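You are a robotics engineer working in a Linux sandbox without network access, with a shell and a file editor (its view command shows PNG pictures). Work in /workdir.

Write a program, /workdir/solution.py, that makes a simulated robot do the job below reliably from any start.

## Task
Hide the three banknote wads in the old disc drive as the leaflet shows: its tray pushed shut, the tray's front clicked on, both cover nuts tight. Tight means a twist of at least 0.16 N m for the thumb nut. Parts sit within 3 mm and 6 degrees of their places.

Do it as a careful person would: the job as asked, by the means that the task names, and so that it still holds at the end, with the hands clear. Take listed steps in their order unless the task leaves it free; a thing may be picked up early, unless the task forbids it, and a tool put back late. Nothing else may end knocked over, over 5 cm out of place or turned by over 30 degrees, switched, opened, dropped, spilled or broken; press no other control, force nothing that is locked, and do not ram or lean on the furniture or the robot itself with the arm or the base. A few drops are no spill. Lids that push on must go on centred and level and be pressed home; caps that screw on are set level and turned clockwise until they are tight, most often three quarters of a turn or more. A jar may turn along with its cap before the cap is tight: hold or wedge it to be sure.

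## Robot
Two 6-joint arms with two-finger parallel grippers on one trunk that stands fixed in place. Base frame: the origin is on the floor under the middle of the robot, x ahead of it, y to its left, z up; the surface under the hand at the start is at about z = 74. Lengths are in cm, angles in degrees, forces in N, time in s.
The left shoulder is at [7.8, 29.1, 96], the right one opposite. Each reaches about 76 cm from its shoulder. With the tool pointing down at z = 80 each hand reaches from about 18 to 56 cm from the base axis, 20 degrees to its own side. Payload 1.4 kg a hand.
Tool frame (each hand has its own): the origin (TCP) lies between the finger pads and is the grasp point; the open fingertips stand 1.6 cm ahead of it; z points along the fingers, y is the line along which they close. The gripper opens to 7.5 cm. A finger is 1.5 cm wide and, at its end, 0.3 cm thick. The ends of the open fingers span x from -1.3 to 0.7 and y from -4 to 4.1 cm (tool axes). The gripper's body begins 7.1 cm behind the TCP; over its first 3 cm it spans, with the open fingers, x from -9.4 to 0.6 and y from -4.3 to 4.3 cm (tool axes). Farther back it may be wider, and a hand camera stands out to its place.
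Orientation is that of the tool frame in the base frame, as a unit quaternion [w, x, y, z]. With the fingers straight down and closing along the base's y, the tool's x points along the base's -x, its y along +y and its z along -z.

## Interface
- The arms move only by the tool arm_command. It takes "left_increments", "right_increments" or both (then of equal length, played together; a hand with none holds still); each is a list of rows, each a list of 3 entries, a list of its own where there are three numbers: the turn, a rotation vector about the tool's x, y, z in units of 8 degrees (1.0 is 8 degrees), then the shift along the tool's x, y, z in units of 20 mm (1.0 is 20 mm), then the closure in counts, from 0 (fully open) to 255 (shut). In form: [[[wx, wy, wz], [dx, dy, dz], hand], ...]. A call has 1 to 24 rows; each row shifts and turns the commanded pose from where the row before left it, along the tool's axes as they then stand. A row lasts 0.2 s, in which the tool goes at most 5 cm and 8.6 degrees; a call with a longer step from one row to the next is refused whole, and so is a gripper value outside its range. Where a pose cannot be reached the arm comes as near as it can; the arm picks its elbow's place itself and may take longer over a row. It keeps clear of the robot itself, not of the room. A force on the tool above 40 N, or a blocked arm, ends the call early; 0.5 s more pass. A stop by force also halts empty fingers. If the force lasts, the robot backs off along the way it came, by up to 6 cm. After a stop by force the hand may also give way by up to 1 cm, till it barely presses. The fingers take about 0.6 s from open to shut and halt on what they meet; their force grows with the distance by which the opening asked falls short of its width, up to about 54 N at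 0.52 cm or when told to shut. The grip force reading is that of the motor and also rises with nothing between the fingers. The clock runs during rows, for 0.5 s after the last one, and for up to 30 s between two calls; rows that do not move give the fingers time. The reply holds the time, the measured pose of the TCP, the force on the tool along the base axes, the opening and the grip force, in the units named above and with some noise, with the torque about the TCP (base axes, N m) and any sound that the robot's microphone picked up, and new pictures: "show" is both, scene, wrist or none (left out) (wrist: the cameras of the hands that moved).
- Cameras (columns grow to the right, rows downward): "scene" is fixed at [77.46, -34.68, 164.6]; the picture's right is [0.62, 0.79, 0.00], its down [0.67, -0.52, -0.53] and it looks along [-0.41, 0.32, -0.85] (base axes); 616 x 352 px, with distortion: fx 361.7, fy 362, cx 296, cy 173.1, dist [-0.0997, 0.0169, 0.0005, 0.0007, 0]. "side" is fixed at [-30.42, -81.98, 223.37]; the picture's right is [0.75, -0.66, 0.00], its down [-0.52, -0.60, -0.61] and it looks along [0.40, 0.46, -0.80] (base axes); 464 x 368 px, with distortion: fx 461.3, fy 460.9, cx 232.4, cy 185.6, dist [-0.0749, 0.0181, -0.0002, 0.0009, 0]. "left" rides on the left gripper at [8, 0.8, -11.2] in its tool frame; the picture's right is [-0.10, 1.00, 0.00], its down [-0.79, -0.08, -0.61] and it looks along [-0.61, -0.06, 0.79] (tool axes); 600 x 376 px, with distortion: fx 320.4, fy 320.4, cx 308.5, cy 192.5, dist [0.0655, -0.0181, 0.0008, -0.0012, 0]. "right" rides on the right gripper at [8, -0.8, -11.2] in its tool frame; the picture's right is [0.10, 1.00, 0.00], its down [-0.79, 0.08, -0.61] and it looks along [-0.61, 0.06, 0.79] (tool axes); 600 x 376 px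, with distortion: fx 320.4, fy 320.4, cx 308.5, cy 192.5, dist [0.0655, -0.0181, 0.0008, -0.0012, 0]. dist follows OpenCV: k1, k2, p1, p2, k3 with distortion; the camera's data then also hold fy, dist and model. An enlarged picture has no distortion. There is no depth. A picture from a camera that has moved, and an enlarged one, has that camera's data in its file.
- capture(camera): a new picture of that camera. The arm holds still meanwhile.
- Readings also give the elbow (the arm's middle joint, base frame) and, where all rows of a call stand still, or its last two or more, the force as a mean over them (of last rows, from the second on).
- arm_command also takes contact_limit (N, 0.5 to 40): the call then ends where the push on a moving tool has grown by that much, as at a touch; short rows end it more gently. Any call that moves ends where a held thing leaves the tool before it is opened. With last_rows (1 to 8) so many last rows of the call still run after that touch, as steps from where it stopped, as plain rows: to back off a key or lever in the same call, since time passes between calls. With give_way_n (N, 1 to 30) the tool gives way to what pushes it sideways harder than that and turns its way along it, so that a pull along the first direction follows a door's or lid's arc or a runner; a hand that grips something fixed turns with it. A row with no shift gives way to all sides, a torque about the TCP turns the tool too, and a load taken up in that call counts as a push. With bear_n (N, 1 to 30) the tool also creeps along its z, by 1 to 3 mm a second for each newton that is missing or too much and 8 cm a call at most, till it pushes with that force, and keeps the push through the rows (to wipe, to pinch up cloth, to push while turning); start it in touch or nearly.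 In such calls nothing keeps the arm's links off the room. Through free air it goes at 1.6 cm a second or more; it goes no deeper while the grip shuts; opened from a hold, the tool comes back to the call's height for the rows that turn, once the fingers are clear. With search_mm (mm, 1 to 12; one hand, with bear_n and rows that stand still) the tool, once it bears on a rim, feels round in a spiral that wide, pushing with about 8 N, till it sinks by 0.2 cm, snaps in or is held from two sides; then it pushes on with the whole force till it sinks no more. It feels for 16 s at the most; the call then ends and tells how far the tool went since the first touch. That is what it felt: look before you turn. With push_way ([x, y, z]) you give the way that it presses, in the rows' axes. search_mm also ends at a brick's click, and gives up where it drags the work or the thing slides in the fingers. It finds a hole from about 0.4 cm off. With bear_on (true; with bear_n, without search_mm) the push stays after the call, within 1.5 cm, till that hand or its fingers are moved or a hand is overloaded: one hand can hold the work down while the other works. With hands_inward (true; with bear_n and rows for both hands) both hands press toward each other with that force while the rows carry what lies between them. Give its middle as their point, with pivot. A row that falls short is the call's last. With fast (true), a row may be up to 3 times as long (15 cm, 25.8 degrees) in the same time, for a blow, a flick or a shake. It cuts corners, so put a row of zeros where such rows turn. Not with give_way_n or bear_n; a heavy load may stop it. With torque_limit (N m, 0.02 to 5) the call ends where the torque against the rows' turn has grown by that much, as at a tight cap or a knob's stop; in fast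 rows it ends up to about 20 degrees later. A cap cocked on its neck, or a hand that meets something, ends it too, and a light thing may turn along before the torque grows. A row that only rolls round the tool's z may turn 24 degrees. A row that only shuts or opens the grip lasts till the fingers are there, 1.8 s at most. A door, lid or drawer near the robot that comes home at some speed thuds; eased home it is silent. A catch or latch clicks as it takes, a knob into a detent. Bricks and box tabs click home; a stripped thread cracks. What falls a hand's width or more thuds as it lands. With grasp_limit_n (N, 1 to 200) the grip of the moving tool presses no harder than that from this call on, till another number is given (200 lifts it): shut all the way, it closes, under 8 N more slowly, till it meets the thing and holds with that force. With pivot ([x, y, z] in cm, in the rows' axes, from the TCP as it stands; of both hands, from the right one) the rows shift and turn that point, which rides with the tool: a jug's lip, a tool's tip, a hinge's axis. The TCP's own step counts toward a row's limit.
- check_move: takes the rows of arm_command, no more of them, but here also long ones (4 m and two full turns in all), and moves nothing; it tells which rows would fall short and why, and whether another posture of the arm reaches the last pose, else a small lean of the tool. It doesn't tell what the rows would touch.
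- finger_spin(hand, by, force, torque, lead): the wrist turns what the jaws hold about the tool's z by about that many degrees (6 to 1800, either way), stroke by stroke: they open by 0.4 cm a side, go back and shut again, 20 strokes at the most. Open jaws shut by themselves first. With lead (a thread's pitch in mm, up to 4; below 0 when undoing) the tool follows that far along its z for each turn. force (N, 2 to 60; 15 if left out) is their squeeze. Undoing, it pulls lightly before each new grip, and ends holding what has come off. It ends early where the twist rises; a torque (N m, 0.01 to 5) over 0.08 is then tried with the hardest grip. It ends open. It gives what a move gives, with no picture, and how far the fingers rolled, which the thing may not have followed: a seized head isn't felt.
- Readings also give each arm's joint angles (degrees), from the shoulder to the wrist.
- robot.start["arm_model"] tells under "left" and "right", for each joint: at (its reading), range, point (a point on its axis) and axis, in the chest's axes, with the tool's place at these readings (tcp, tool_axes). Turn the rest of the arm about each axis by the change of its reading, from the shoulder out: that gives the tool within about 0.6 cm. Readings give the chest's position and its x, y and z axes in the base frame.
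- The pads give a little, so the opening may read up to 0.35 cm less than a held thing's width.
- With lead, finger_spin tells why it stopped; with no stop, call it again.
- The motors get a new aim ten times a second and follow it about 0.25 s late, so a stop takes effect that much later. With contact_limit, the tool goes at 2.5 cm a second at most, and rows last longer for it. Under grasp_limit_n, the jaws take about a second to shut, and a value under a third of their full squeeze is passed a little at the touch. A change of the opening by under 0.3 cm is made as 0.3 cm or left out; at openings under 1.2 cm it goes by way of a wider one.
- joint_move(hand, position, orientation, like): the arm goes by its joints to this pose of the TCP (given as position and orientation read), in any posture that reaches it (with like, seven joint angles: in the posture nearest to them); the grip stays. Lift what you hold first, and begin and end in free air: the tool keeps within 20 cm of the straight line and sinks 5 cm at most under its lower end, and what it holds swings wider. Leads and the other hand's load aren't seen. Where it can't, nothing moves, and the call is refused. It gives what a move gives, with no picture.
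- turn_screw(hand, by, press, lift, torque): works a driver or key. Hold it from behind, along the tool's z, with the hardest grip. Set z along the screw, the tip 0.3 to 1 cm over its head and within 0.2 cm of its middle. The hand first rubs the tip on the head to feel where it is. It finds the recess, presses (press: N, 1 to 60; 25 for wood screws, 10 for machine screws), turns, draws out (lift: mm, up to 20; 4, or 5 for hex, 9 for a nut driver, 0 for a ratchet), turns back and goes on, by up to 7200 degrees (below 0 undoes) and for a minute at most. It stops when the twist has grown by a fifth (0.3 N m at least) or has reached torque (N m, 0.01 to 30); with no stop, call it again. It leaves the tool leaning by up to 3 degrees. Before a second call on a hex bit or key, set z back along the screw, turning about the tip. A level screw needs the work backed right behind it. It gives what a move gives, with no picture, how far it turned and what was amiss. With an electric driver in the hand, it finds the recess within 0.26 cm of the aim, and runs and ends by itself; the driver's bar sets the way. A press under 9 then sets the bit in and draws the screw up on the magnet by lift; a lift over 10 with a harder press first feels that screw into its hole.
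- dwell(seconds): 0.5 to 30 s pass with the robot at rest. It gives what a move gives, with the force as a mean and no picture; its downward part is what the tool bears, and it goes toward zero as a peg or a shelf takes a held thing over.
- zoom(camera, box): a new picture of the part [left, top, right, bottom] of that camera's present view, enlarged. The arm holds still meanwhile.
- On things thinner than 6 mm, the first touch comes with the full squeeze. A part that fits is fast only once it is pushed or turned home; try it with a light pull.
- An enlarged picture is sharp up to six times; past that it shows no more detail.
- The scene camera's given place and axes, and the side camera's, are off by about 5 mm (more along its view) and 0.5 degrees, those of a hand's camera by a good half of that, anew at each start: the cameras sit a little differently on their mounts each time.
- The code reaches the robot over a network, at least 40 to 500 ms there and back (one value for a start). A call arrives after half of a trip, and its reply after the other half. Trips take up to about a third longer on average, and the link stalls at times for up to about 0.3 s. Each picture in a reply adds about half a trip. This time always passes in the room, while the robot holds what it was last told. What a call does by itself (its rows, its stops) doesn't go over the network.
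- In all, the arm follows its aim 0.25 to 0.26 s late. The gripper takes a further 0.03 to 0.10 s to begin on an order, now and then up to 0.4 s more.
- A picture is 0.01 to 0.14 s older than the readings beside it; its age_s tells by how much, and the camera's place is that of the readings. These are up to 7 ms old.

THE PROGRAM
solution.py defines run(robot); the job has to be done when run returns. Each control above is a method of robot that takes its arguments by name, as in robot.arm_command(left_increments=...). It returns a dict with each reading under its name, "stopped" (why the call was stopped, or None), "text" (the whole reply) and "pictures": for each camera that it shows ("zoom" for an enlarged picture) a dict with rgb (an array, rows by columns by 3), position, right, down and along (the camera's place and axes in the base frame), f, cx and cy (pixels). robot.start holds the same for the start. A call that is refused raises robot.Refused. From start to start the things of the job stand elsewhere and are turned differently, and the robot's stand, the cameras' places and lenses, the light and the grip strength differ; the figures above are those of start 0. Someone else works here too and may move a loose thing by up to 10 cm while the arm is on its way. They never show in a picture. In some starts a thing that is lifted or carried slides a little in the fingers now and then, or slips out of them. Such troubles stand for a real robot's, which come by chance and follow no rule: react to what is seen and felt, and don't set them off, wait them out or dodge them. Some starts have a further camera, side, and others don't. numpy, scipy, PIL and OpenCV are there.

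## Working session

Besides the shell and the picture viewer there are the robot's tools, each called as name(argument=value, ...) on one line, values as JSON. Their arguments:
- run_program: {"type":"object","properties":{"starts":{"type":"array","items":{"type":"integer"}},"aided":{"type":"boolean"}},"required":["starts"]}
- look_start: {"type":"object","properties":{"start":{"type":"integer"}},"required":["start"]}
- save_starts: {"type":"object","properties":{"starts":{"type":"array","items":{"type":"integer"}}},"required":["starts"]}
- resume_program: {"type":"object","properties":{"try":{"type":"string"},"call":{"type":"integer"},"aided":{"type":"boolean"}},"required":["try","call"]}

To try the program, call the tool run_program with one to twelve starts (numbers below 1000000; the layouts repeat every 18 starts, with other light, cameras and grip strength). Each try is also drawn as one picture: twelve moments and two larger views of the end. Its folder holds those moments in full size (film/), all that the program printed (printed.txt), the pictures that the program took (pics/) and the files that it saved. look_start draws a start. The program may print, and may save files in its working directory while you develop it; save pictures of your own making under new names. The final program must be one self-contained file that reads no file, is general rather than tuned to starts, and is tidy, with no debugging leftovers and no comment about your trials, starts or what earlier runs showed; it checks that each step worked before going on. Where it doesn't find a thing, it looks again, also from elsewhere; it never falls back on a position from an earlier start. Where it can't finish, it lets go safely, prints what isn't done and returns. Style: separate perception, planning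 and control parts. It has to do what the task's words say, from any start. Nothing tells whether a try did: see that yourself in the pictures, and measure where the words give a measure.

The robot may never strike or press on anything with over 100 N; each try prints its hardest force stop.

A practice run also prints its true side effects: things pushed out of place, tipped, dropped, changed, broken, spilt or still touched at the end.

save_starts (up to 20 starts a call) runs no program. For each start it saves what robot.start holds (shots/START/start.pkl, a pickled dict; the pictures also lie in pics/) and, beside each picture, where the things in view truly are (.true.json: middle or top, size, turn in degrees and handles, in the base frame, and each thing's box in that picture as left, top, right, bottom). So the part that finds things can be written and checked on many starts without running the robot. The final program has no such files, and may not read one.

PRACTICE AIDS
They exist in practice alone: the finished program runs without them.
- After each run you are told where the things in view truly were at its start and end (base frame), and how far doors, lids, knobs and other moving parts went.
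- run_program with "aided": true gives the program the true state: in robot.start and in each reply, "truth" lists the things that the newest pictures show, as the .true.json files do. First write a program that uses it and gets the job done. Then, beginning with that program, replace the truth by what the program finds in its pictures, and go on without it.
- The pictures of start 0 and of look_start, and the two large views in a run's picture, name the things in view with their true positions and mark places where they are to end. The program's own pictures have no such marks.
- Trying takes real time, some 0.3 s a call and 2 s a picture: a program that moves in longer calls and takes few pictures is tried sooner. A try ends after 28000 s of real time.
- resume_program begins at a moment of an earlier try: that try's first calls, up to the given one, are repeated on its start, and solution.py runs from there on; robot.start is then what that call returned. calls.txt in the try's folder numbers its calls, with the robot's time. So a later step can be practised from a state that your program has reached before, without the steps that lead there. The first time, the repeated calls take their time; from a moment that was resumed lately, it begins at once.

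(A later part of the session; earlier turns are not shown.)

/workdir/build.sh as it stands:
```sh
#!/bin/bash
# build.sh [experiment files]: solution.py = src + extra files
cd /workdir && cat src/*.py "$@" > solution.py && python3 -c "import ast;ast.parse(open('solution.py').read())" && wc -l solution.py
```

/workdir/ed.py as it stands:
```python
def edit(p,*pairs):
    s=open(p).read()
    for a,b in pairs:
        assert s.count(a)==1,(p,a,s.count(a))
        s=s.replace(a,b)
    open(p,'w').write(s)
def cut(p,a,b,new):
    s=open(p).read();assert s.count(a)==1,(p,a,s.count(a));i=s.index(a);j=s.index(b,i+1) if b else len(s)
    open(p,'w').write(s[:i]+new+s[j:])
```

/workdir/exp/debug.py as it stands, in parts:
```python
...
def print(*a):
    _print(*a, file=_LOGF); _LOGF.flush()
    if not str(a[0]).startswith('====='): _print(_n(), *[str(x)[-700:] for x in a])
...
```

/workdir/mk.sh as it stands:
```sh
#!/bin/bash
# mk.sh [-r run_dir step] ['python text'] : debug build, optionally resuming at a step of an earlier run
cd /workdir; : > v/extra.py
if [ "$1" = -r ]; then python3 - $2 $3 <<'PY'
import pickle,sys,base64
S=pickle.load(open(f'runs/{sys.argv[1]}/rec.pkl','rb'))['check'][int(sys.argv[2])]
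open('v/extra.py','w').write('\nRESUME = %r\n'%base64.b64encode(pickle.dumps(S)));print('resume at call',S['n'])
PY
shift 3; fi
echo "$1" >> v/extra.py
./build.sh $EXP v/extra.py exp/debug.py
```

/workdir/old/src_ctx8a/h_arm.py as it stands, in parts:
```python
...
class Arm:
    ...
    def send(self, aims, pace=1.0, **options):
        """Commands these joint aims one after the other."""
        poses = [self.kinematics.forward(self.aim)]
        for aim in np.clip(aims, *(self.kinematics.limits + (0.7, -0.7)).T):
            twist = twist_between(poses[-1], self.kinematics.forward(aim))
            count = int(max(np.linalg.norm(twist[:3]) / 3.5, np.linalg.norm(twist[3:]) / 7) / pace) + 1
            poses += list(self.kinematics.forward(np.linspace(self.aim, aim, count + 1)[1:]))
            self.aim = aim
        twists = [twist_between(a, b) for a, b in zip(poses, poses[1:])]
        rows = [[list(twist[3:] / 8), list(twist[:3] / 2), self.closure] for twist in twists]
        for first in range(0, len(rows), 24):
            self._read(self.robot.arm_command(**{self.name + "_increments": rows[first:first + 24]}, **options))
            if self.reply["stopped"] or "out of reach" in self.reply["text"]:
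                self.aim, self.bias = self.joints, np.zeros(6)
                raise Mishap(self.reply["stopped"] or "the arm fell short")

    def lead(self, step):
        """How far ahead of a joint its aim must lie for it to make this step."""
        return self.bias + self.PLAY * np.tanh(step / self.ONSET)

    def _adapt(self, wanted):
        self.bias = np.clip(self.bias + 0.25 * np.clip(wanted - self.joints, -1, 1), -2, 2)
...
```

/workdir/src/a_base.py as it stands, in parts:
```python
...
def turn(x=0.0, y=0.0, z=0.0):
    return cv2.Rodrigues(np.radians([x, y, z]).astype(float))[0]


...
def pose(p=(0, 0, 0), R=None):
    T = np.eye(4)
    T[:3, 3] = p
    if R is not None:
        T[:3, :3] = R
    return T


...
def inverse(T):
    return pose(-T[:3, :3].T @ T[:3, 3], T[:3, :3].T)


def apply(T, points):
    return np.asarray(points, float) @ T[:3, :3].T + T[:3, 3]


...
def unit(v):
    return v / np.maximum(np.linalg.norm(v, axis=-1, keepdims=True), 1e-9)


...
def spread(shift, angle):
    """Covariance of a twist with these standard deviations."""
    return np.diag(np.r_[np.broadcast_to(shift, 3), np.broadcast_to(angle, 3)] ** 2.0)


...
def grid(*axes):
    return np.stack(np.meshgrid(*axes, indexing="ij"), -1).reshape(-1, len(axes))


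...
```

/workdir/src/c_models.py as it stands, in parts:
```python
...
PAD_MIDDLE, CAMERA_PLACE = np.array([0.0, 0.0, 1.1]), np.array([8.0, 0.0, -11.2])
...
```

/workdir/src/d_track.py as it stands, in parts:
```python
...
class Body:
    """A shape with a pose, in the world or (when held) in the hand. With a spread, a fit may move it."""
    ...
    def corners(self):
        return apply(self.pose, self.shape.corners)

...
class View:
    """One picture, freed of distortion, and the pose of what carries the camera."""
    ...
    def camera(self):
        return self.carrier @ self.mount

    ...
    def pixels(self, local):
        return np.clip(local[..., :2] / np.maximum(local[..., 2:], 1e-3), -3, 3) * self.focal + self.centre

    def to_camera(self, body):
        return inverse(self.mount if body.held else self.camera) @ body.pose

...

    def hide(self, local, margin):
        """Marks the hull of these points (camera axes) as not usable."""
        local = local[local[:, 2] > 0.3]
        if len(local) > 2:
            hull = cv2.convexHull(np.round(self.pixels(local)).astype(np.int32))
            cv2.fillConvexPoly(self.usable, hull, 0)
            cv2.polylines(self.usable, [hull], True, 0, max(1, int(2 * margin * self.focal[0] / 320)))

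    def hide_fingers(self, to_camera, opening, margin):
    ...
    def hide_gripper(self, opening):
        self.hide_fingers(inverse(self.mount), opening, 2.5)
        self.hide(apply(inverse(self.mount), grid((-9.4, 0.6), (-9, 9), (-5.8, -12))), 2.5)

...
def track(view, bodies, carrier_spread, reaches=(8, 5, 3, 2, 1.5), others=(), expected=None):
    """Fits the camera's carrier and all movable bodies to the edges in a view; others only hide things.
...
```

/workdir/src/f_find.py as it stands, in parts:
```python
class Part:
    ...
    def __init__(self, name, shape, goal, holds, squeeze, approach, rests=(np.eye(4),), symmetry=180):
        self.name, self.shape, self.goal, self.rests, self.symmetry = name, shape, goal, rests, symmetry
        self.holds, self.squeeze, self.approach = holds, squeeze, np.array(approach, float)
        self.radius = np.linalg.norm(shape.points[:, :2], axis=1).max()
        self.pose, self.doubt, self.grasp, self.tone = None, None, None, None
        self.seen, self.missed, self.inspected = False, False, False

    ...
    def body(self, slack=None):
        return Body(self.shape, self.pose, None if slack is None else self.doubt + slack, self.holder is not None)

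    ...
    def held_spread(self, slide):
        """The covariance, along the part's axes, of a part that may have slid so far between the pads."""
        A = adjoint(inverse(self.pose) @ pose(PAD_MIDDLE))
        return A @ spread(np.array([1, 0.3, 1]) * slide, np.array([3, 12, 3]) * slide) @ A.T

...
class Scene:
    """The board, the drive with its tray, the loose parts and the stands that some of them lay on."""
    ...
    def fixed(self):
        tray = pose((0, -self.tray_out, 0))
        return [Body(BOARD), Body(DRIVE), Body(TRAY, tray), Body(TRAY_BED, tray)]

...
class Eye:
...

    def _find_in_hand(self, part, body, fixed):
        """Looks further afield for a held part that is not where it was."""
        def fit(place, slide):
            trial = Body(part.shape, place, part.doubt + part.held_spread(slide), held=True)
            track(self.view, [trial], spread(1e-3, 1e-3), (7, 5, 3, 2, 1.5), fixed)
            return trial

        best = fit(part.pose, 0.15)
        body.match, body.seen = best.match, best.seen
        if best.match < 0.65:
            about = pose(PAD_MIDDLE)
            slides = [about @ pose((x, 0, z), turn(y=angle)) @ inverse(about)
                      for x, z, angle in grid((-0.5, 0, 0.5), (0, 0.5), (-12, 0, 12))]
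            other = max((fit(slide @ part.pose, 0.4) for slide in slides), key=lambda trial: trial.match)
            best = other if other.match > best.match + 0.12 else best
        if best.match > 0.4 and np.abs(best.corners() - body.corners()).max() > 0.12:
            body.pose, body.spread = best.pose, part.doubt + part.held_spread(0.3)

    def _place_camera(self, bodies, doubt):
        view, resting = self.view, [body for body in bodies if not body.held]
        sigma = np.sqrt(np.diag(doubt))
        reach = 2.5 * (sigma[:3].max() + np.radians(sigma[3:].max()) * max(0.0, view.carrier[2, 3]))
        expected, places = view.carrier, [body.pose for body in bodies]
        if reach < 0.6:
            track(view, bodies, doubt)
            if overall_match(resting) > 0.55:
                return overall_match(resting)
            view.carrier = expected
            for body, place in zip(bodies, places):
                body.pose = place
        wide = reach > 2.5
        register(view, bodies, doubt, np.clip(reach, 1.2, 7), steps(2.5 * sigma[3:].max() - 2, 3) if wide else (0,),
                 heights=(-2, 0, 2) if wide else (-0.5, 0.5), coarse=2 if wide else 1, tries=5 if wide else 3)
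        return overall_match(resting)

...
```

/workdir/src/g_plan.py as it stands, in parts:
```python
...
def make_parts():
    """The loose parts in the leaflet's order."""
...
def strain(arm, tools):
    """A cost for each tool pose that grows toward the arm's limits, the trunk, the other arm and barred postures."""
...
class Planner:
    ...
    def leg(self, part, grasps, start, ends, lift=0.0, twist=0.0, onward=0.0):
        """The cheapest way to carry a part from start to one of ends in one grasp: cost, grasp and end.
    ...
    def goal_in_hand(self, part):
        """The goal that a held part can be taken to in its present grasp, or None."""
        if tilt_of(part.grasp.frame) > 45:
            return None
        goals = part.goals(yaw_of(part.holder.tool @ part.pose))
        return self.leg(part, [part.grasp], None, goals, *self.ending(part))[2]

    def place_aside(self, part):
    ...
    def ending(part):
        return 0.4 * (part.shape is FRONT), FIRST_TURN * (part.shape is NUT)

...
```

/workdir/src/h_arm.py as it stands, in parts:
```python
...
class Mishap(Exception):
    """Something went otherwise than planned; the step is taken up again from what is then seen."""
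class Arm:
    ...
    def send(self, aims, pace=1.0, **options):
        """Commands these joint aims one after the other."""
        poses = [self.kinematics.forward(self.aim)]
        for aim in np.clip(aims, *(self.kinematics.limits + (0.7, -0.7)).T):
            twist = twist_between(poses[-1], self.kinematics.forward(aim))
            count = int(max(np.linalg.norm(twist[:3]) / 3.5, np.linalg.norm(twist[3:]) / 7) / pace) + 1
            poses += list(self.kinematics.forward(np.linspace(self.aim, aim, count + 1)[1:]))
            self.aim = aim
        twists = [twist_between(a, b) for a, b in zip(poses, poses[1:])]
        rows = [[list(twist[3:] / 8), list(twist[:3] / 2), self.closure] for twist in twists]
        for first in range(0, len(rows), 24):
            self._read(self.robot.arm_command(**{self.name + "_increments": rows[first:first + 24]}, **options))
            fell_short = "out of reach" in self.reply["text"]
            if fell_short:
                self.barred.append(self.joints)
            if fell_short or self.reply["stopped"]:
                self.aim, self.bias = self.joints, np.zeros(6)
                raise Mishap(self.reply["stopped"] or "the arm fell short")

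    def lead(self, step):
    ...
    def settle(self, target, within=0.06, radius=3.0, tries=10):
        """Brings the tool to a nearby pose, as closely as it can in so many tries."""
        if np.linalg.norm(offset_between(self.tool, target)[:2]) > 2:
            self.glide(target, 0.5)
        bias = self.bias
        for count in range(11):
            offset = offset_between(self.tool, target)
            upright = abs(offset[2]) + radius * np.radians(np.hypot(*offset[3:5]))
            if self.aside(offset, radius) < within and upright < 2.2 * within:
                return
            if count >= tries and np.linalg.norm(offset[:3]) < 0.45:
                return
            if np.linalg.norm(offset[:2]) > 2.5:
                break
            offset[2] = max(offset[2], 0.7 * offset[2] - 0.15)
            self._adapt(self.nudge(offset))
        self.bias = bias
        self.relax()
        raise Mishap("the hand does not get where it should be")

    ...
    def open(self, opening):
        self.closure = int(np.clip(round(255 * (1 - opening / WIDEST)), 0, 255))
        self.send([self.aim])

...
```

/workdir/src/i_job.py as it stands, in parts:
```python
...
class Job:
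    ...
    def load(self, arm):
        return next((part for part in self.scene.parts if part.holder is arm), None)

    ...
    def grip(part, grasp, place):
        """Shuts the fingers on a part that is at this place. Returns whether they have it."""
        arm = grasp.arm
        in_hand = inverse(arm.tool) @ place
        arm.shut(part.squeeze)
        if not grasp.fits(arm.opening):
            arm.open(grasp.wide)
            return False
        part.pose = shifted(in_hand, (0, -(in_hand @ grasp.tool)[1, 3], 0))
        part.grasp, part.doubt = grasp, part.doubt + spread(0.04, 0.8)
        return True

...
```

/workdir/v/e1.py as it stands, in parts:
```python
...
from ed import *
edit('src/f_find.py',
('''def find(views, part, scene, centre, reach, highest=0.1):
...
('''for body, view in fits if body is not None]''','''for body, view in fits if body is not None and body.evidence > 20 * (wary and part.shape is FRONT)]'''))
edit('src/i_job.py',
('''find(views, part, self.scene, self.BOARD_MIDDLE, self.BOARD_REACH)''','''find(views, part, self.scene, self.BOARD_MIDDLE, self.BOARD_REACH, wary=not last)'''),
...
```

View /workdir/v/b.png

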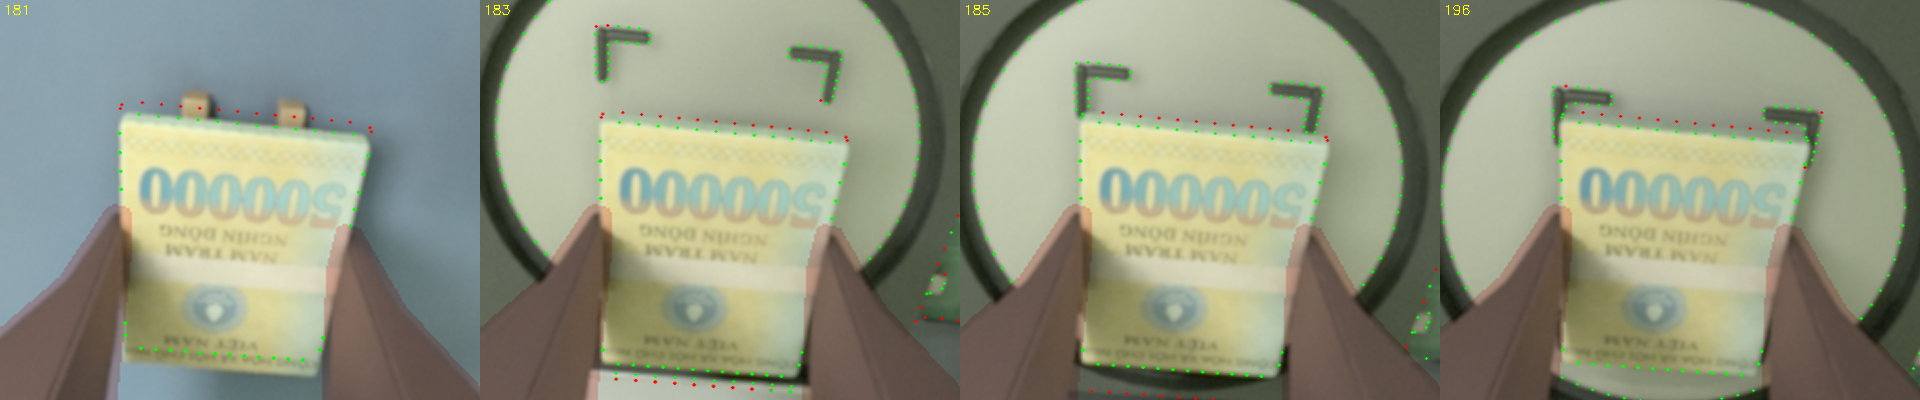

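View /workdir/v/a.png

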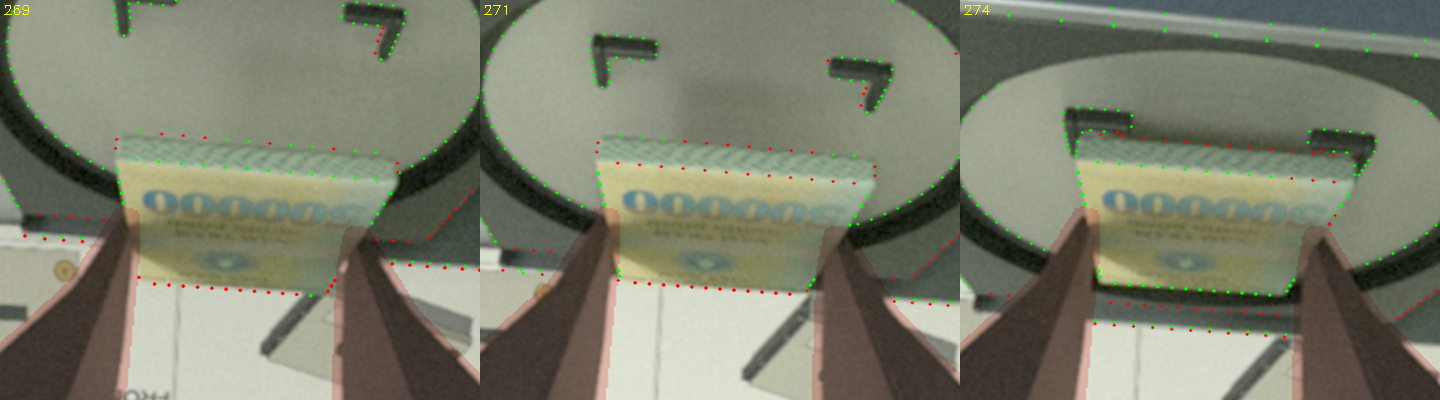

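```bash
cd /workdir && cat > t_gain.py <<'E'
# replays held looks: stay-put match against the best jump
from dev import *
import sys
P=make_parts()
for run in sys.argv[1:]:
    R=pickle.load(open(f'runs/{run}/rec.pkl','rb'));last={}
    print('==',run);line_=''
    for L in R['log']:
        if L['k']<0: continue
        held=[n for n in L['notes'] if n[2]]
        if not held: last.pop(L['arm'],None); continue
        i,T,h,m,s=held[0];part=P[i]
        v=View(R['calls'][L['k']][2]['pictures'][L['arm']],L['carrier'],L['mount']);v.hide_gripper(L['opening'])
        S=Scene([]);S.tray_out=L['tray'];fixed=S.fixed()
        if not(L['arm'] in last and last[L['arm']][0]==i):
            if line_: print(line_)
            line_=f"{part.name[:9]:9}";part.pose=T
        def fit(place,slide,reaches):
            trial=Body(part.shape,place,spread(0.03,0.3)+part.held_spread(slide),held=True)
            track(v,[trial],spread(1e-3,1e-3),reaches,fixed);return trial
        stay=fit(part.pose,0.03,(2,1.5,1.5))
        about=pose(PAD_MIDDLE)
        slides=[about@pose((x,0,z),turn(y=a))@inverse(about) for x,z,a in grid((-0.5,0,0.5),(0,0.5),(-12,0,12))]
        best=max((fit(s_@part.pose,0.4,(7,5,3,2,1.5)) for s_ in slides),key=lambda t:t.match)
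        d=abs(best.corners()-stay.corners()).max()
        line_+=f" {L['n']}:{stay.match:.2f}{best.match-stay.match:+.2f}/{d:.1f}"
        if best.match>stay.match+0.12 and d>0.1: part.pose=best.pose;line_+='!!'
        last[L['arm']]=(i,)
    print(line_)
E
(OMP_NUM_THREADS=1 python3 t_gain.py 030_start49 030_start37 029_start1 > v/g1.txt & OMP_NUM_THREADS=1 python3 t_gain.py 030_start46 030_start40 029_start12 028_start11 > v/g2.txt; wait); cat v/g1.txt v/g2.txt | cut -c1-800
```

```text
== 030_start49
thick wad 19:0.68+0.03/1.0 21:0.87+0.01/0.0 23:0.87+0.01/0.0 25:0.85+0.01/0.1 35:0.87-0.01/0.1 46:0.74+0.01/0.1
thick wad 74:0.61+0.01/0.0 77:0.75+0.02/0.4 79:0.69+0.01/0.0 81:0.73+0.01/0.1 92:0.70+0.02/0.3 103:0.71+0.00/0.3
circuit c 145:0.81+0.00/0.0 147:0.75+0.01/0.0 151:0.66+0.01/0.1 155:0.57+0.00/0.0 158:0.59+0.00/0.0 164:0.59+0.00/0.0 169:0.59+0.01/0.0
slim wad  238:0.84+0.01/0.0 240:0.38+0.20/0.2!! 243:0.52+0.24/0.1 246:0.70+0.10/0.1 251:0.54+0.19/0.4!! 261:0.56+0.19/0.1 275:0.43+0.14/0.3!! 277:0.65+0.01/0.0 281:0.68+0.08/0.4 285:0.67+0.09/0.4 296:0.71+0.08/0.4 307:0.46+0.29/0.5!! 321:0.46+0.19/0.4!! 323:0.69+0.01/0.5 338:0.60+0.07/0.0 340:0.43+0.24/0.4!! 354:0.33+0.44/0.4!! 356:0.72-0.00/0.4 370:0.45+0.16/0.3!! 372:0.68+0.07/0.3 376:0.27+0.32/0.4!! 378:0.64+0.05/0.5 382:0.69+0.03/0.4 384:0.57+0.09/0.5 391:0.71+0.07/0.4 393:0.73+0.04/0.1 404:0.70+0.08/0.4 406:0.30+0.27/0.5!! 408:0.67+0.07/0.4 413:0.63+0.14/0.3!! 417:0.68+0.03/0.1 428:0.73-0.01/0.0 442:0.71+0.11/0.4 444:0.50+0.17/0.6!! 446:0.71+0.03/0.6
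== 030_start37
thick wad 16:0.95+0.00/0.0 18:0.88+0.00/0.0 20:0.88+0.00/0.0 23:0.90+0.01/0.0 25:0.90+0.01/0.0
thick wad 57:0.76+0.02/0.1 60:0.84+0.04/0.1 62:0.78+0.04/0.1 64:0.83+0.03/0.1
circuit c 89:0.84+0.00/0.0 91:0.67+0.02/0.2 94:0.72+0.02/0.1 98:0.64+0.03/0.1 100:0.55+0.03/0.1 102:0.55+0.03/0.1
slim wad  181:0.71+0.18/0.3!! 183:0.76+0.01/0.0 185:0.78+0.01/0.0 188:0.73+0.00/0.0 192:0.73+0.01/0.1 196:0.71+0.01/0.0
tray fron 233:0.71+0.04/1.9 236:0.28+0.65/2.2!!
tray fron 250:0.71+0.08/0.8 252:0.76+0.07/0.1
tray fron 291:0.79+0.01/0.1 293:0.70+0.03/0.0 297:0.72+0.00/0.4 300:0.65+0.07/0.1 302:0.68+0.05/0.1 306:0.68+0.04/0.0 315:0.65+0.12/0.1 316:0.64+0.14/0.2!!
cover     363:0.93+0.02/0.2 365:0.90+0.03/0.1 368:0.91+0.02/0.1 371:0.92+0.04/0.3 374:0.88+0.01/0.0 379:0.89+0.01/0.0
thumb nut 411:0.60+0.01/0.1 413:0.88-0.02/0.1 415:0.83+0.00/0.1 417:0.81+0.02/0.1 419:0.83+0.02/0.1 422:0.84+0.01/0.1
thumb nut 611:0.91+0.01/0.0 614:0.76+0.00/0.0 616:0.76+0.00/0.0 618:0.72+0.00/0.0 622:0.75+0.00/0.0 625:0.76+0.01/0.0
== 029_start1
thick wad 25:0.94+0.00/0.0 27:0.90+0.00/0.0 29:0.87+0.01/0.0 32:0.90+0.00/0.0 34:0.91+0.01/0.1 36:0.91+0.01/0.1
thick wad 85:0.84+0.00/0.0 88:0.39+0.03/0.1 90:0.38+0.06/0.1 93:0.76-0.00/0.1
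circuit c 130:0.90+0.00/0.0 132:0.88+0.00/0.0 136:0.79+0.01/0.0 138:0.67+0.00/0.0 140:0.66+0.01/0.1 146:0.63+0.01/0.0
slim wad  223:0.91+0.00/0.0 225:0.78+0.01/0.0 229:0.79+0.01/0.1 233:0.77+0.01/0.0 241:0.77+0.01/0.0 243:0.77+0.01/0.0
== 030_start46
thick wad 25:0.64+0.01/0.1 27:0.76+0.01/0.0 29:0.70+0.01/0.0 31:0.55-0.01/0.0
thick wad 61:0.81+0.02/0.1 63:0.87+0.05/0.1
thick wad 87:0.89+0.01/0.0 89:0.86+0.01/0.0 92:0.82+0.01/0.0 94:0.78+0.01/0.0 98:0.79+0.01/0.0
circuit c 130:0.87+0.00/0.0 132:0.69+0.01/0.0 134:0.68+0.00/0.0 137:0.61+0.03/0.0 141:0.60+0.00/0.0 143:0.59+0.00/0.0 145:0.58+0.01/0.0
slim wad  216:0.86+0.01/0.0 218:0.71+0.02/0.3 221:0.74+0.06/0.3 224:0.68-0.01/0.1 226:0.70-0.03/0.3
tray fron 264:0.90+0.01/0.3 267:0.91+0.01/0.1
tray fron 282:0.73+0.00/0.0 285:0.79+0.03/0.0
tray fron 318:0.72+0.08/0.6 320:0.72+0.09/0.5 322:0.76+0.07/0.0 324:0.65+0.15/0.4!! 326:0.85+0.00/0.0
cover     385:0.92+0.00/0.0 387:0.92-0.00/0.0
cover     416:0.80+0.05/0.2 418:0.84+0.04/0.1 422:0.89+0.05/0.1 427:0.86+0.04/0.1 429:0.88+0.03/0.1 440:0.86+0.03/0.1 450:0.90+0.03/0.1
thumb nut 492:0.85+0.03/0.2 494:0.79+0.06/0.1 498:0.80+0.06/0.1 500:0.79+0.07/0.1 511:0.79+0.07/0.1 513:0.78+0.08/0.2
thumb nut 718:0.66+0.05/0.1 721:0.78+0.07/0.1 726:0.76+0.08/0.1 729:0.75+0.09/0.2
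== 030_start40
thick wad 22:0.60+0.04/0.7 25:0.80+0.01/0.0 27:0.74+0.03/0.0 30:0.67+0.01/0.8 41:0.66+0.03/0.0
thick wad 62:0.62-0.00/0.2 64:0.86-0.00/0.0 66:0.83-0.00/0.0 70:0.76-0.00/0.0 75:0.79+0.00/0.0 82:0.77-0.00/0.0
circuit c 111:0.71+0.00/0.0 113:0.72+0.00/0.0 119:0.55+0.00/0.0 123:0.67+0.00/0.0 127:0.59-0.00/0.0 131:0.56+0.00/0.0 142:0.57+0.00/0.0 169:0.65+0.03/0.1 171:0.64+0.07/0.1 179:0.66+0.02/0.1 182:0.63+0.02/0.0
slim wad  266:0.69+0.01/0.0 269:0.32+0.12/0.2!! 271:0.44+0.28/0.2!! 274:0.76+0.04/0.1 284:0.75+0.02/0.0 286:0.75+0.01/0.1
tray fron 314:0.79+0.03/0.3 317:0.84+0.01/0.0 319:0.86+0.01/0.0 322:0.85+0.01/0.0 324:0.86+0.01/0.1 335:0.86+0.01/0.0
cover     387:0.88+0.00/0.0 389:0.75+0.07/0.1 393:0.86+0.00/0.0 398:0.83+0.03/0.3 402:0.87+0.01/0.0
thumb nut 435:0.89+0.02/0.2 437:0.65+0.01/0.0 439:0.67+0.01/0.1 442:0.75+0.01/0.1 445:0.76+0.03/0.1
thumb nut 625:0.83+0.04/0.1 627:0.78+0.07/0.1 630:0.81+0.05/0.1 633:0.83+0.04/0.1 635:0.77+0.06/0.1 639:0.76+0.05/0.1
== 029_start12
thick wad 17:0.94+0.00/0.0 19:0.87+0.01/0.1 21:0.87+0.01/0.1 24:0.92+0.01/0.0
thick wad 52:0.76+0.00/0.0 55:0.83+0.03/0.1 57:0.83+0.01/0.1 60:0.89+0.02/0.1 66:0.89+0.02/0.1
circuit c 89:0.87-0.00/0.0 91:0.70+0.01/0.1 93:0.79+0.00/0.0 96:0.61+0.00/0.0 97:0.62+0.00/0.0 100:0.65+0.01/0.1 102:0.61+0.00/0.0
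slim wad  171:0.89+0.01/0.0 173:0.76+0.02/0.0 176:0.77+0.01/0.0 178:0.71+0.01/0.0 189:0.72+0.00/0.0 191:0.72+0.00/0.0
tray fron 218:0.75+0.02/0.1 220:0.70+0.01/0.7
tray fron 250:0.81+0.01/0.3 252:0.78+0.08/0.6 254:0.82+0.05/0.1 257:0.75+0.15/0.3!! 259:0.90-0.00/0.0 263:0.90-0.00/0.0
cover     308:0.95+0.00/0.0 310:0.94+0.01/0.0 314:0.94+0.01/0.0 317:0.92+0.01/0.1 319:0.95+0.01/0.0 322:0.94+0.01/0.0 325:0.95+0.01/0.0 327:0.95+0.01/0.0 330:0.94+0.01/0.0 333:0.95+0.00/0.0 335:0.95+0.00/0.0 338:0.95+0.01/0.0 341:0.94+0.01/0.0 343:0.95+0.01/0.0 347:0.95+0.01/0.0 350:0.95+0.01/0.0 352:0.95+0.00/0.0 355:0.95+0.00/0.0 358:0.94+0.01/0.1 360:0.95+0.00/0.0 363:0.94+0.01/0.0 366:0.95+0.00/0.0 368:0.95+0.00/0.0 372:0.94+0.01/0.0 375:0.95+0.00/0.0 377:0.95+0.00/0.0 379:0.95+0.01/0.0 382:0.96-0.00/0.0
== 028_start11
thick wad 21:0.95+0.00/0.0 23:0.86+0.00/0.0 25:0.88+0.01/0.0 27:0.87+0.01/0.1 33:0.90+0.01/0.0
thick wad 81:0.83+0.00/0.0 84:0.57+0.05/0.8 88:0.54+0.06/0.2 90:0.60-0.00/0.3 95:0.73+0.01/0.3
circuit c 122:0.91+0.00/0.0 124:0.68+0.03/0.0 126:0.73+0.01/0.0 129:0.60+0.01/0.1 131:0.65+0.00/0.0 133:0.63+0.01/0.0
slim wad  204:0.92+0.00/0.0 206:0.78+0.01/0.0 208:0.76+0.12/1.6!! 210:0.53+0.29/1.7!! 212:0.51+0.34/0.2!! 216:0.85+0.00/0.0
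tray fron 245:0.76+0.07/0.5 248:0.80+0.05/0.6
tray fron 277:0.74+0.05/0.8 280:0.83+0.07/0.0 282:0.83+0.06/0.1 284:0.76+0.12/0.1 286:0.77+0.06/0.1 290:0.75+0.08/0.1 300:0.73+0.11/0.3
cover     341:0.87+0.00/0.0 343:0.89+0.01/0.3 347:0.85+0.01/0.4 351:0.90-0.00/0.0 353:0.90+0.00/0.0 364:0.89+0.00/0.3
thumb nut 409:0.90+0.01/0.1 411:0.87+0.01/0.0 414:0.82+0.00/0.0 416:0.84-0.00/0.1 418:0.82+0.02/0.1 420:0.86+0.01/0.1
thumb nut 631:0.89+0.02/0.1 634:0.87+0.04/0.1 637:0.87+0.03/0.1 641:0.84+0.05/0.1 648:0.83+0.04/0.1 675:0.41+0.48/0.2!! 679:0.87+0.03/0.1
```

```bash
cd /workdir && cp -r src old/src_ctx9a && cat ed.py dev.py && python3 - <<'E'
from ed import edit
edit('src/d_track.py',
('''    def hide(self, local, margin):
        """Marks the hull of these points (camera axes) as not usable."""
        local = local[local[:, 2] > 0.3]
        if len(local) > 2:
            hull = cv2.convexHull(np.round(self.pixels(local)).astype(np.int32))
            cv2.fillConvexPoly(self.usable, hull, 0)
            cv2.polylines(self.usable, [hull], True, 0, max(1, int(2 * margin * self.focal[0] / 320)))
''','''    def hull(self, local, margin=0.0):
        """A mask of the hull of these points (camera axes)."""
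        mask, local = np.zeros_like(self.usable), local[local[:, 2] > 0.3]
        if len(local) > 2:
            outline = cv2.convexHull(np.round(self.pixels(local)).astype(np.int32))
            cv2.fillConvexPoly(mask, outline, 1)
            cv2.polylines(mask, [outline], True, 1, max(1, int(2 * margin * self.focal[0] / 320)))
        return mask

    def likeness(self, earlier, body):
        """How well the fine detail on a held body agrees with that in an earlier view of the same camera."""
        mask = self.hull(apply(self.to_camera(body), body.shape.points)) & self.usable & earlier.usable
        mask = cv2.erode(mask, np.ones((9, 9))) > 0
        now, before = (unit((cv2.GaussianBlur(image, (0, 0), 0.8) - cv2.GaussianBlur(image, (0, 0), 2.0))[mask].ravel())
                       for image in (np.log(self.smooth + 8), np.log(earlier.smooth + 8)))
        return now @ before

    def hide(self, local, margin):
        self.usable[self.hull(local, margin) > 0] = 0
'''))
E
cat > t_still.py <<'E'
# for consecutive looks with a held part: likeness of its pixels, and the in-hand shift of the fit
from dev import *
import sys
P=make_parts()
for run in sys.argv[1:]:
    R=pickle.load(open(f'runs/{run}/rec.pkl','rb'));last={}
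    print('==',run);line_='';cur=None
    for L in R['log']:
        if L['k']<0: continue
        held=[n for n in L['notes'] if n[2]]
        if not held: last.pop(L['arm'],None); continue
        i,T,h,m,s=held[0]
        v=View(R['calls'][L['k']][2]['pictures'][L['arm']],L['carrier'],L['mount']);v.hide_gripper(L['opening'])
        if L['arm'] in last and last[L['arm']][0]==i:
            _,T0,v0,Tr=last[L['arm']]
            c=v.likeness(v0,Body(P[i].shape,Tr,held=True))
            d=abs(apply(T,P[i].shape.corners)-apply(T0,P[i].shape.corners)).max()
            line_+=f" {c:.2f}"+(f"[{L['n']} m{m:.2f} d{d:.2f}]" if d>0.1 or c<0.8 else '')
            if c<0.75: Tr=T
        else:
            if line_: print(line_)
            line_=f"{P[i].name[:9]:9}";Tr=T
        last[L['arm']]=(i,T,v,Tr)
    print(line_)
E
OMP_NUM_THREADS=1 python3 t_still.py 030_start49 030_start37 030_start46 030_start40 028_start11 028_start1 027_start1 029_start12 029_start1 2>&1| cut -c1-600
```

```text
def edit(p,*pairs):
    s=open(p).read()
    for a,b in pairs:
        assert s.count(a)==1,(p,a,s.count(a))
        s=s.replace(a,b)
    open(p,'w').write(s)
def cut(p,a,b,new):
    s=open(p).read();assert s.count(a)==1,(p,a,s.count(a));i=s.index(a);j=s.index(b,i+1) if b else len(s)
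    open(p,'w').write(s[:i]+new+s[j:])
import glob,pickle,time,json,sys
for _f in sorted(glob.glob('/workdir/src/*.py')): exec(compile(open(_f).read(),_f,'exec'))
from vw import sheet,bright
np.set_printoptions(suppress=True,precision=2,linewidth=220)
def start(s): return pickle.load(open(f'/workdir/shots/{s}/start.pkl','rb'))
def read_pose(r,h):
    q=r[h+'_orientation'];return pose(r[h+'_position'],Rotation.from_quat([*q[1:],q[0]]).as_matrix())
def overlay(view,bodies,others=(),s=1,mask=True):
    im=(255*(np.clip(view.rgb,0,255)/255)**.6)
    if mask: im[view.usable==0]*=np.array([1,.8,.8])
    im=cv2.resize(im.astype(np.uint8),None,fx=s,fy=s,interpolation=cv2.INTER_CUBIC)
    scene=[b for b in (*bodies,*others) if b.shape is not None]
    for b in bodies:
        e=b.edges(view,scene)
        px,n,w=e.in_picture(view);t,_,f=e.search(view,1.5)
        for a,b_,c,ww in zip(px,t,f,w):
            ok=c>.3*ww and np.linalg.norm(a-b_)<1.2
            cv2.circle(im,tuple(np.round(((a+.5)*s-.5)*8).astype(int)),7,(0,255,0) if ok else (255,0,0),-1,cv2.LINE_AA,3)
    return im
def truth(s):
    T={}
    for f in glob.glob(f'/workdir/shots/{s}/pics/*.true.json'):
        for t in json.load(open(f))['things']: T[(t['name'],tuple(t['centre']))]=t
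    return list(T.values())
== 030_start49
thick wad 0.98 1.00 0.99 0.94 0.95
thick wad 0.96 0.99 0.98 0.96 0.99
circuit c 0.97 0.98 0.98 0.98 0.98 0.99
slim wad  0.98[240 m0.58 d0.19] 0.98[243 m0.76 d0.13] 0.99 1.00[251 m0.61 d0.60] 0.71[261 m0.57 d0.14] 0.16[275 m0.50 d0.29] 0.99 0.99 0.88 0.90[296 m0.57 d0.60] 0.56[307 m0.76 d0.21] 0.80[321 m0.59 d0.38] 0.57[323 m0.70 d0.63] 0.30[338 m0.51 d0.03] 0.69[340 m0.45 d0.03] 0.67[354 m0.61 d0.06] 0.78[356 m0.69 d0.03] 0.73[370 m0.56 d0.02] 0.89[372 m0.75 d0.32] -0.03[376 m0.59 d0.26] 0.72[378 m0.69 d0.03] 0.65[382 m0.73 d0.02] 0.81 0.97 0.96 0.94 0.85[406 m0.53 d0.39] 0.92[408 m0.76 d0.41] 0.78[413 m0.77 d0.02] 0.84 0.96 0.86 0.91 0.93[446 m0.80 d0.35]
== 030_start37
thick wad 1.00 1.00 1.00 1.00
thick wad 0.99 0.99 0.99
circuit c 0.97 0.99 0.99 0.99 0.99
slim wad  0.87[183 m0.78 d0.36] 0.98 0.94 0.90 0.92
tray fron 0.49[236 m0.93 d2.20]
tray fron 0.52[252 m0.76 d0.03]
tray fron 0.83 0.98 0.98 0.98 0.98 0.98 0.98
cover     0.81 0.85 0.84 0.85 0.84
thumb nut 0.59[413 m0.88 d0.01] 0.98 0.96 0.96 0.98
thumb nut 0.37[614 m0.76 d0.01] 0.97 0.98 0.98 0.98
== 030_start46
thick wad 0.98 0.99 0.93
thick wad 0.98
thick wad 0.99 0.99 0.99 1.00
circuit c 0.95 0.98 0.96 0.95 0.96 0.97
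slim wad  0.98 0.98 0.98 0.99
tray fron 0.97
tray fron 0.47[285 m0.78 d0.02]
tray fron 0.74[320 m0.64 d0.01] 0.95 0.96 0.95
cover     0.98
cover     0.79[418 m0.85 d0.03] 0.86 0.66[427 m0.87 d0.03] 0.76[429 m0.90 d0.02] 0.91 0.93
thumb nut 0.75[494 m0.80 d0.01] 0.99 0.99 0.99 0.99
thumb nut 0.79[721 m0.79 d0.02] 0.98 0.99
== 030_start40
thick wad 0.95 0.98 0.95 0.98
thick wad 0.99 0.99 0.99 0.99 1.00
circuit c 0.93 0.94 0.93 0.80[127 m0.58 d0.01] 0.75[131 m0.56 d0.01] 0.82 0.70[169 m0.63 d0.07] 0.93 0.94 0.93
slim wad  0.92[269 m0.43 d0.18] 0.96[271 m0.35 d0.17] 0.90 0.96 0.97
tray fron 0.72[317 m0.84 d0.02] 0.91 0.91 0.92 0.91
cover     0.98 0.98 0.98 0.98
thumb nut 0.75[437 m0.89 d0.01] 0.94 0.91 0.96
thumb nut 0.71[627 m0.78 d0.02] 0.99 0.98 0.99 1.00
== 028_start11
thick wad 0.99 1.00 1.00 1.00
thick wad 0.98 0.99 0.99 0.98
circuit c 0.95 0.98 0.99 0.99 0.99
slim wad  0.99 1.00 0.99 1.00 1.00
tray fron 0.37[248 m0.79 d0.01]
tray fron 0.66[280 m0.79 d0.06] 0.98 0.97 0.97 0.98 0.94
cover     0.91 0.96 0.96 0.96 0.96
thumb nut 0.71[411 m0.87 d0.00] 0.98 0.97 0.99 0.99
thumb nut 0.76[634 m0.87 d0.02] 0.99 0.99 0.99 -0.08[675 m0.37 d0.01] 0.67[679 m0.34 d0.00]
== 028_start1
thick wad
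Traceback (most recent call last):
  File "/workdir/t_still.py", line 6, in <module>
    R=pickle.load(open(f'runs/{run}/rec.pkl','rb'));last={}
                  ~~~~^^^^^^^^^^^^^^^^^^^^^^^^^^^^
FileNotFoundError: [Errno 2] No such file or directory: 'runs/027_start1/rec.pkl'
```

```bash
cd /workdir && python3 - <<'E'
from ed import edit,cut
cut('src/f_find.py','    def _find_in_hand(self, part, body, fixed):','    def _place_camera','''    def _find_in_hand(self, part, body, fixed):
        """Looks further afield for a held part, unless it looks just as it did in the last view."""
        def fit(place, slide, reaches=(7, 5, 3, 2, 1.5)):
            trial = Body(part.shape, place, part.doubt + part.held_spread(slide), held=True)
            track(self.view, [trial], spread(1e-3, 1e-3), reaches, fixed)
            return trial

        earlier, part.last_view = part.last_view, self.view
        if earlier is not None and self.view.likeness(earlier, body) > 0.8:
            return
        staying, about = fit(part.pose, 0.06, (3, 2, 1.5)), pose(PAD_MIDDLE)
        slides = [about @ pose((x, 0, z), turn(y=angle)) @ inverse(about)
                  for x, z, angle in grid((-0.5, 0, 0.5), (0, 0.5), (-12, 0, 12))]
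        best = max((fit(slide @ part.pose, 0.4) for slide in slides), key=lambda trial: trial.match)
        if best.match > max(0.4, staying.match + 0.12):
            body.pose, body.spread = best.pose, part.doubt + part.held_spread(0.3)
        else:
            body.pose, body.spread = staying.pose, part.doubt + part.held_spread(0.06)

''')
edit('src/f_find.py',("        self.pose, self.doubt, self.grasp, self.tone = None, None, None, None\n","        self.pose, self.doubt, self.grasp, self.tone, self.last_view = None, None, None, None, None\n"))
edit('src/i_job.py',("part.grasp, part.doubt = grasp, part.doubt + spread(0.04, 0.8)","part.grasp, part.doubt, part.last_view = grasp, part.doubt + spread(0.04, 0.8), None"))
edit('src/h_arm.py',
('''        """Commands these joint aims one after the other."""
        poses =''','''        """Commands these joint aims one after the other."""
        if np.min(aims, axis=0)[2] < min(self.kinematics.straight_elbow + 7, self.aim[2] - 1):
            raise self.impasse("the pose is out of reach")
        poses ='''),
('''            fell_short = "out of reach" in self.reply["text"]
            if fell_short:
                self.barred.append(self.joints)
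            if fell_short or self.reply["stopped"]:
                self.aim, self.bias = self.joints, np.zeros(6)
                raise Mishap(self.reply["stopped"] or "the arm fell short")
''','''            if self.reply["stopped"] or "out of reach" in self.reply["text"]:
                self.aim, self.bias = self.joints, np.zeros(6)
                raise Mishap(self.reply["stopped"]) if self.reply["stopped"] else self.impasse("the arm fell short")

    def impasse(self, reason):
        """A mishap that makes later plans keep away from the present posture."""
        self.barred.append(self.joints)
        return Mishap(reason)
'''),
('raise Mishap("the hand does not get where it should be")','raise self.impasse("the hand does not get where it should be")'))
edit('src/g_plan.py',
('''        return self.leg(part, [part.grasp], None, goals, *self.ending(part))[2]
''','''        cost, _, goal = self.leg(part, [part.grasp], None, goals, *self.ending(part))
        return goal if cost < 10 and np.isfinite(strain(part.holder, goal @ inverse(part.pose))) else None
'''))
E
grep -n "wring\|turn_against\|is_tied" runs/030_start{37,46,40}/log.txt | cut -c1-40,120-260 | awk '{print}' | grep -v "False" | head -40; grep -c "" runs/030_start*/log.txt; cat runs/030_start{37,46,40}/printed.txt | cut -c1-200
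```

```text
runs/030_start37/log.txt:285: 445       
runs/030_start37/log.txt:295: 459      t
runs/030_start37/log.txt:299: 468      t
runs/030_start37/log.txt:303: 475      t
runs/030_start37/log.txt:307: 483      t
runs/030_start37/log.txt:311: 491      t
runs/030_start37/log.txt:315: 499      t
runs/030_start37/log.txt:319: 506      t
runs/030_start37/log.txt:323: 513      t
runs/030_start37/log.txt:327: 522      t
runs/030_start37/log.txt:331: 531      t
runs/030_start37/log.txt:335: 540      t
runs/030_start37/log.txt:339: 548      t
runs/030_start37/log.txt:343: 557      t
runs/030_start37/log.txt:347: 567      t
runs/030_start37/log.txt:352: 575      t
runs/030_start37/log.txt:356: 595      w
runs/030_start37/log.txt:384: 645       
runs/030_start37/log.txt:394: 660      t
runs/030_start37/log.txt:398: 667      t
runs/030_start37/log.txt:402: 675      t
runs/030_start37/log.txt:406: 682      t
runs/030_start37/log.txt:410: 688      t
runs/030_start37/log.txt:414: 697      t
runs/030_start37/log.txt:418: 705      t
runs/030_start37/log.txt:422: 712      t
runs/030_start37/log.txt:426: 719      t
runs/030_start37/log.txt:430: 726      t
runs/030_start37/log.txt:434: 734      t
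runs/030_start37/log.txt:438: 743      t
runs/030_start37/log.txt:442: 750      t
runs/030_start37/log.txt:446: 756      t
runs/030_start37/log.txt:451: 763      t
runs/030_start37/log.txt:455: 780      w
runs/030_start46/log.txt:316: 542       
runs/030_start46/log.txt:326: 556      t
runs/030_start46/log.txt:330: 563      t
runs/030_start46/log.txt:334: 573      t
runs/030_start46/log.txt:338: 579      t
runs/030_start46/log.txt:342: 586      t
runs/030_start37/log.txt:457
runs/030_start40/log.txt:450
runs/030_start46/log.txt:557
runs/030_start49/log.txt:260
346 snap
784 end 784 cpu 98
360 snap
1012 end 1012 cpu 114
369 snap
828 end 828 cpu 96
```

```bash
cd /workdir && for s in 37 46 40; do echo "== $s"; grep -E "wring|turn_against|is_tied|stroke" runs/030_start$s/log.txt | sed -E 's/\(\[[^)]*\)//; s/ +/ /g' | cut -c1-110 | awk '{printf "%s | ", $0} END{print ""}' | sed -E 's/turn_against 0.15 -> //g'; done
```

```text
== 37
 445 is_tied -> True (4)  |  448 stroke thumb nut -> (<right p0 h-0 w2.3> 160 150) (0)  |  459 False (1) twist 0.02 |  468 False (1) twist 0.03 |  475 False (1) twist 0.04 |  483 False (1) twist 0.07 |  491 False (1) twist 0.06 |  499 False (1) twist 0.00 |  506 False (1) twist 0.08 |  513 False (1) twist 0.01 |  522 False (1) twist 0.05 |  531 False (1) twist 0.03 |  540 False (1) twist 0.01 |  548 False (1) twist 0.07 |  557 False (1) twist 0.06 |  567 False (1) twist 0.07 |  575 True (1) twist -0.06 |  595 wring [-5.02 8.65 4.44] 0.36 -> 0.39 (14) twist 0.45 |  645 is_tied -> True (4)  |  648 stroke thumb nut -> (<left p10 h-0 w2.3> 60 150) (0)  |  660 False (1) twist 0.07 |  667 False (1) twist 0.08 |  675 False (1) twist 0.05 |  682 False (1) twist 0.04 |  688 False (1) twist 0.07 |  697 False (1) twist 0.07 |  705 False (1) twist 0.11 |  712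 False (1) twist 0.03 |  719 False (1) twist 0.06 |  726 False (1) twist 0.06 |  734 False (1) twist 0.10 |  743 False (1) twist 0.05 |  750 False (1) twist 0.05 |  756 False (1) twist 0.02 |  763 True (1) twist -0.02 |  780 wring [5.25 8.72 4.43] 0.36 -> 0.36 (11) twist 0.37 | 
== 46
 542 is_tied -> True (4)  |  545 stroke thumb nut -> (<right p25 h-0 w2.3> 100 120) (0)  |  556 False (1) twist 0.06 |  563 False (1) twist 0.07 |  573 False (1) twist 0.06 |  579 False (1) twist 0.06 |  586 False (1) twist 0.07 |  595 False (1) twist 0.10 |  603 False (1) twist 0.11 |  609 False (1) twist 0.05 |  619 False (1) twist 0.09 |  625 False (1) twist 0.11 |  631 False (1) twist 0.09 |  638 False (1) twist 0.05 |  645 False (1) twist 0.07 |  652 False (1) twist 0.11 |  658 False (1) twist 0.11 |  664 False (1) twist 0.09 |  671 False (1) twist 0.03 |  678 True (1) twist -0.07 |  702 wring [-5.18 8.56 4.56] 0.36 -> 0.37 (19) twist 0.42 |  758 is_tied -> True (4)  |  761 stroke thumb nut -> (<right p45 h-0 w2.3> 70 80) (0)  |  774 False (1) twist 0.10 |  783 False (1) twist 0.08 |  792 False (1) twist 0.09 |  799 False (1) twist 0.11 |  806 False (1) twist 0.11 |  813 False (1) twist 0.09 |  820 False (1) twist 0.08 |  828 False (1) twist 0.04 |  834 False (1) twist 0.09 |  840 False (1) twist 0.16 |  846 False (1) twist 0.14 |  852 False (1) twist 0.08 |  859 False (1) twist 0.09 |  865 False (1) twist 0.11 |  871 False (1) twist 0.10 |  877 False (1) twist 0.09 |  883 False (1) twist 0.10 |  889 False (1) twist 0.03 |  895 False (1) twist 0.09 |  901 False (1) twist 0.07 |  907 False (1) twist 0.09 |  914 False (1) twist 0.07 |  920 False (1) twist 0.04 |  926 False (1) twist 0.06 |  933 False (1) twist 0.06 |  939 False (1) twist 0.09 |  946 False (1) twist 0.13 |  953 True (1) twist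 -0.02 |  977 wring [5.19 8.55 4.47] 0.36 -> 0.19 (19) twist 0.16 |  985 True (1) twist -0.02 | 1008 wring [5.21 8.55 4.48] 0.36 -> 0.37 (16) twist 0.44 | 
== 40
 470 is_tied -> True (4)  |  473 stroke thumb nut -> (<left p0 h-0 w2.3> 90 150) (0)  |  482 False (1) twist 0.04 |  489 False (1) twist 0.04 |  496 False (1) twist 0.04 |  503 False (1) twist 0.05 |  512 False (1) twist 0.10 |  519 False (1) twist 0.01 |  525 False (1) twist 0.08 |  531 False (1) twist 0.09 |  537 False (1) twist 0.08 |  543 False (1) twist 0.02 |  550 False (1) twist 0.02 |  558 False (1) twist 0.05 |  565 False (1) twist 0.04 |  572 False (1) twist 0.02 |  580 True (1) twist -0.07 |  606 wring [-5.27 8.59 4.49] 0.36 -> 0.37 (19) twist 0.39 |  662 is_tied -> True (4)  |  665 stroke thumb nut -> (<left p30 h-0 w2.3> 40 110) (0)  |  672 False (1) twist 0.07 |  678 False (1) twist 0.10 |  684 False (1) twist 0.06 |  691 False (1) twist 0.11 |  697 False (1) twist 0.08 |  704 False (1) twist 0.07 |  711 False (1) twist 0.09 |  718 False (1) twist 0.10 |  727 False (1) twist 0.09 |  735 False (1) twist 0.11 |  742 False (1) twist 0.05 |  749 False (1) twist 0.04 |  756 False (1) twist 0.10 |  766 False (1) twist 0.03 |  772 False (1) twist 0.10 |  779 False (1) twist 0.11 |  786 False (1) twist 0.10 |  793 False (1) twist 0.09 |  799 False (1) twist 0.12 |  806 True (1) twist -0.04 |  824 wring [4.99 8.59 4.53] 0.36 -> 0.39 (13) twist 0.45 | 
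```

```bash
cd /workdir && ./mk.sh && python3 -c "import ast;ast.parse(open('solution.py').read())"
```

```text
2238 solution.py
```

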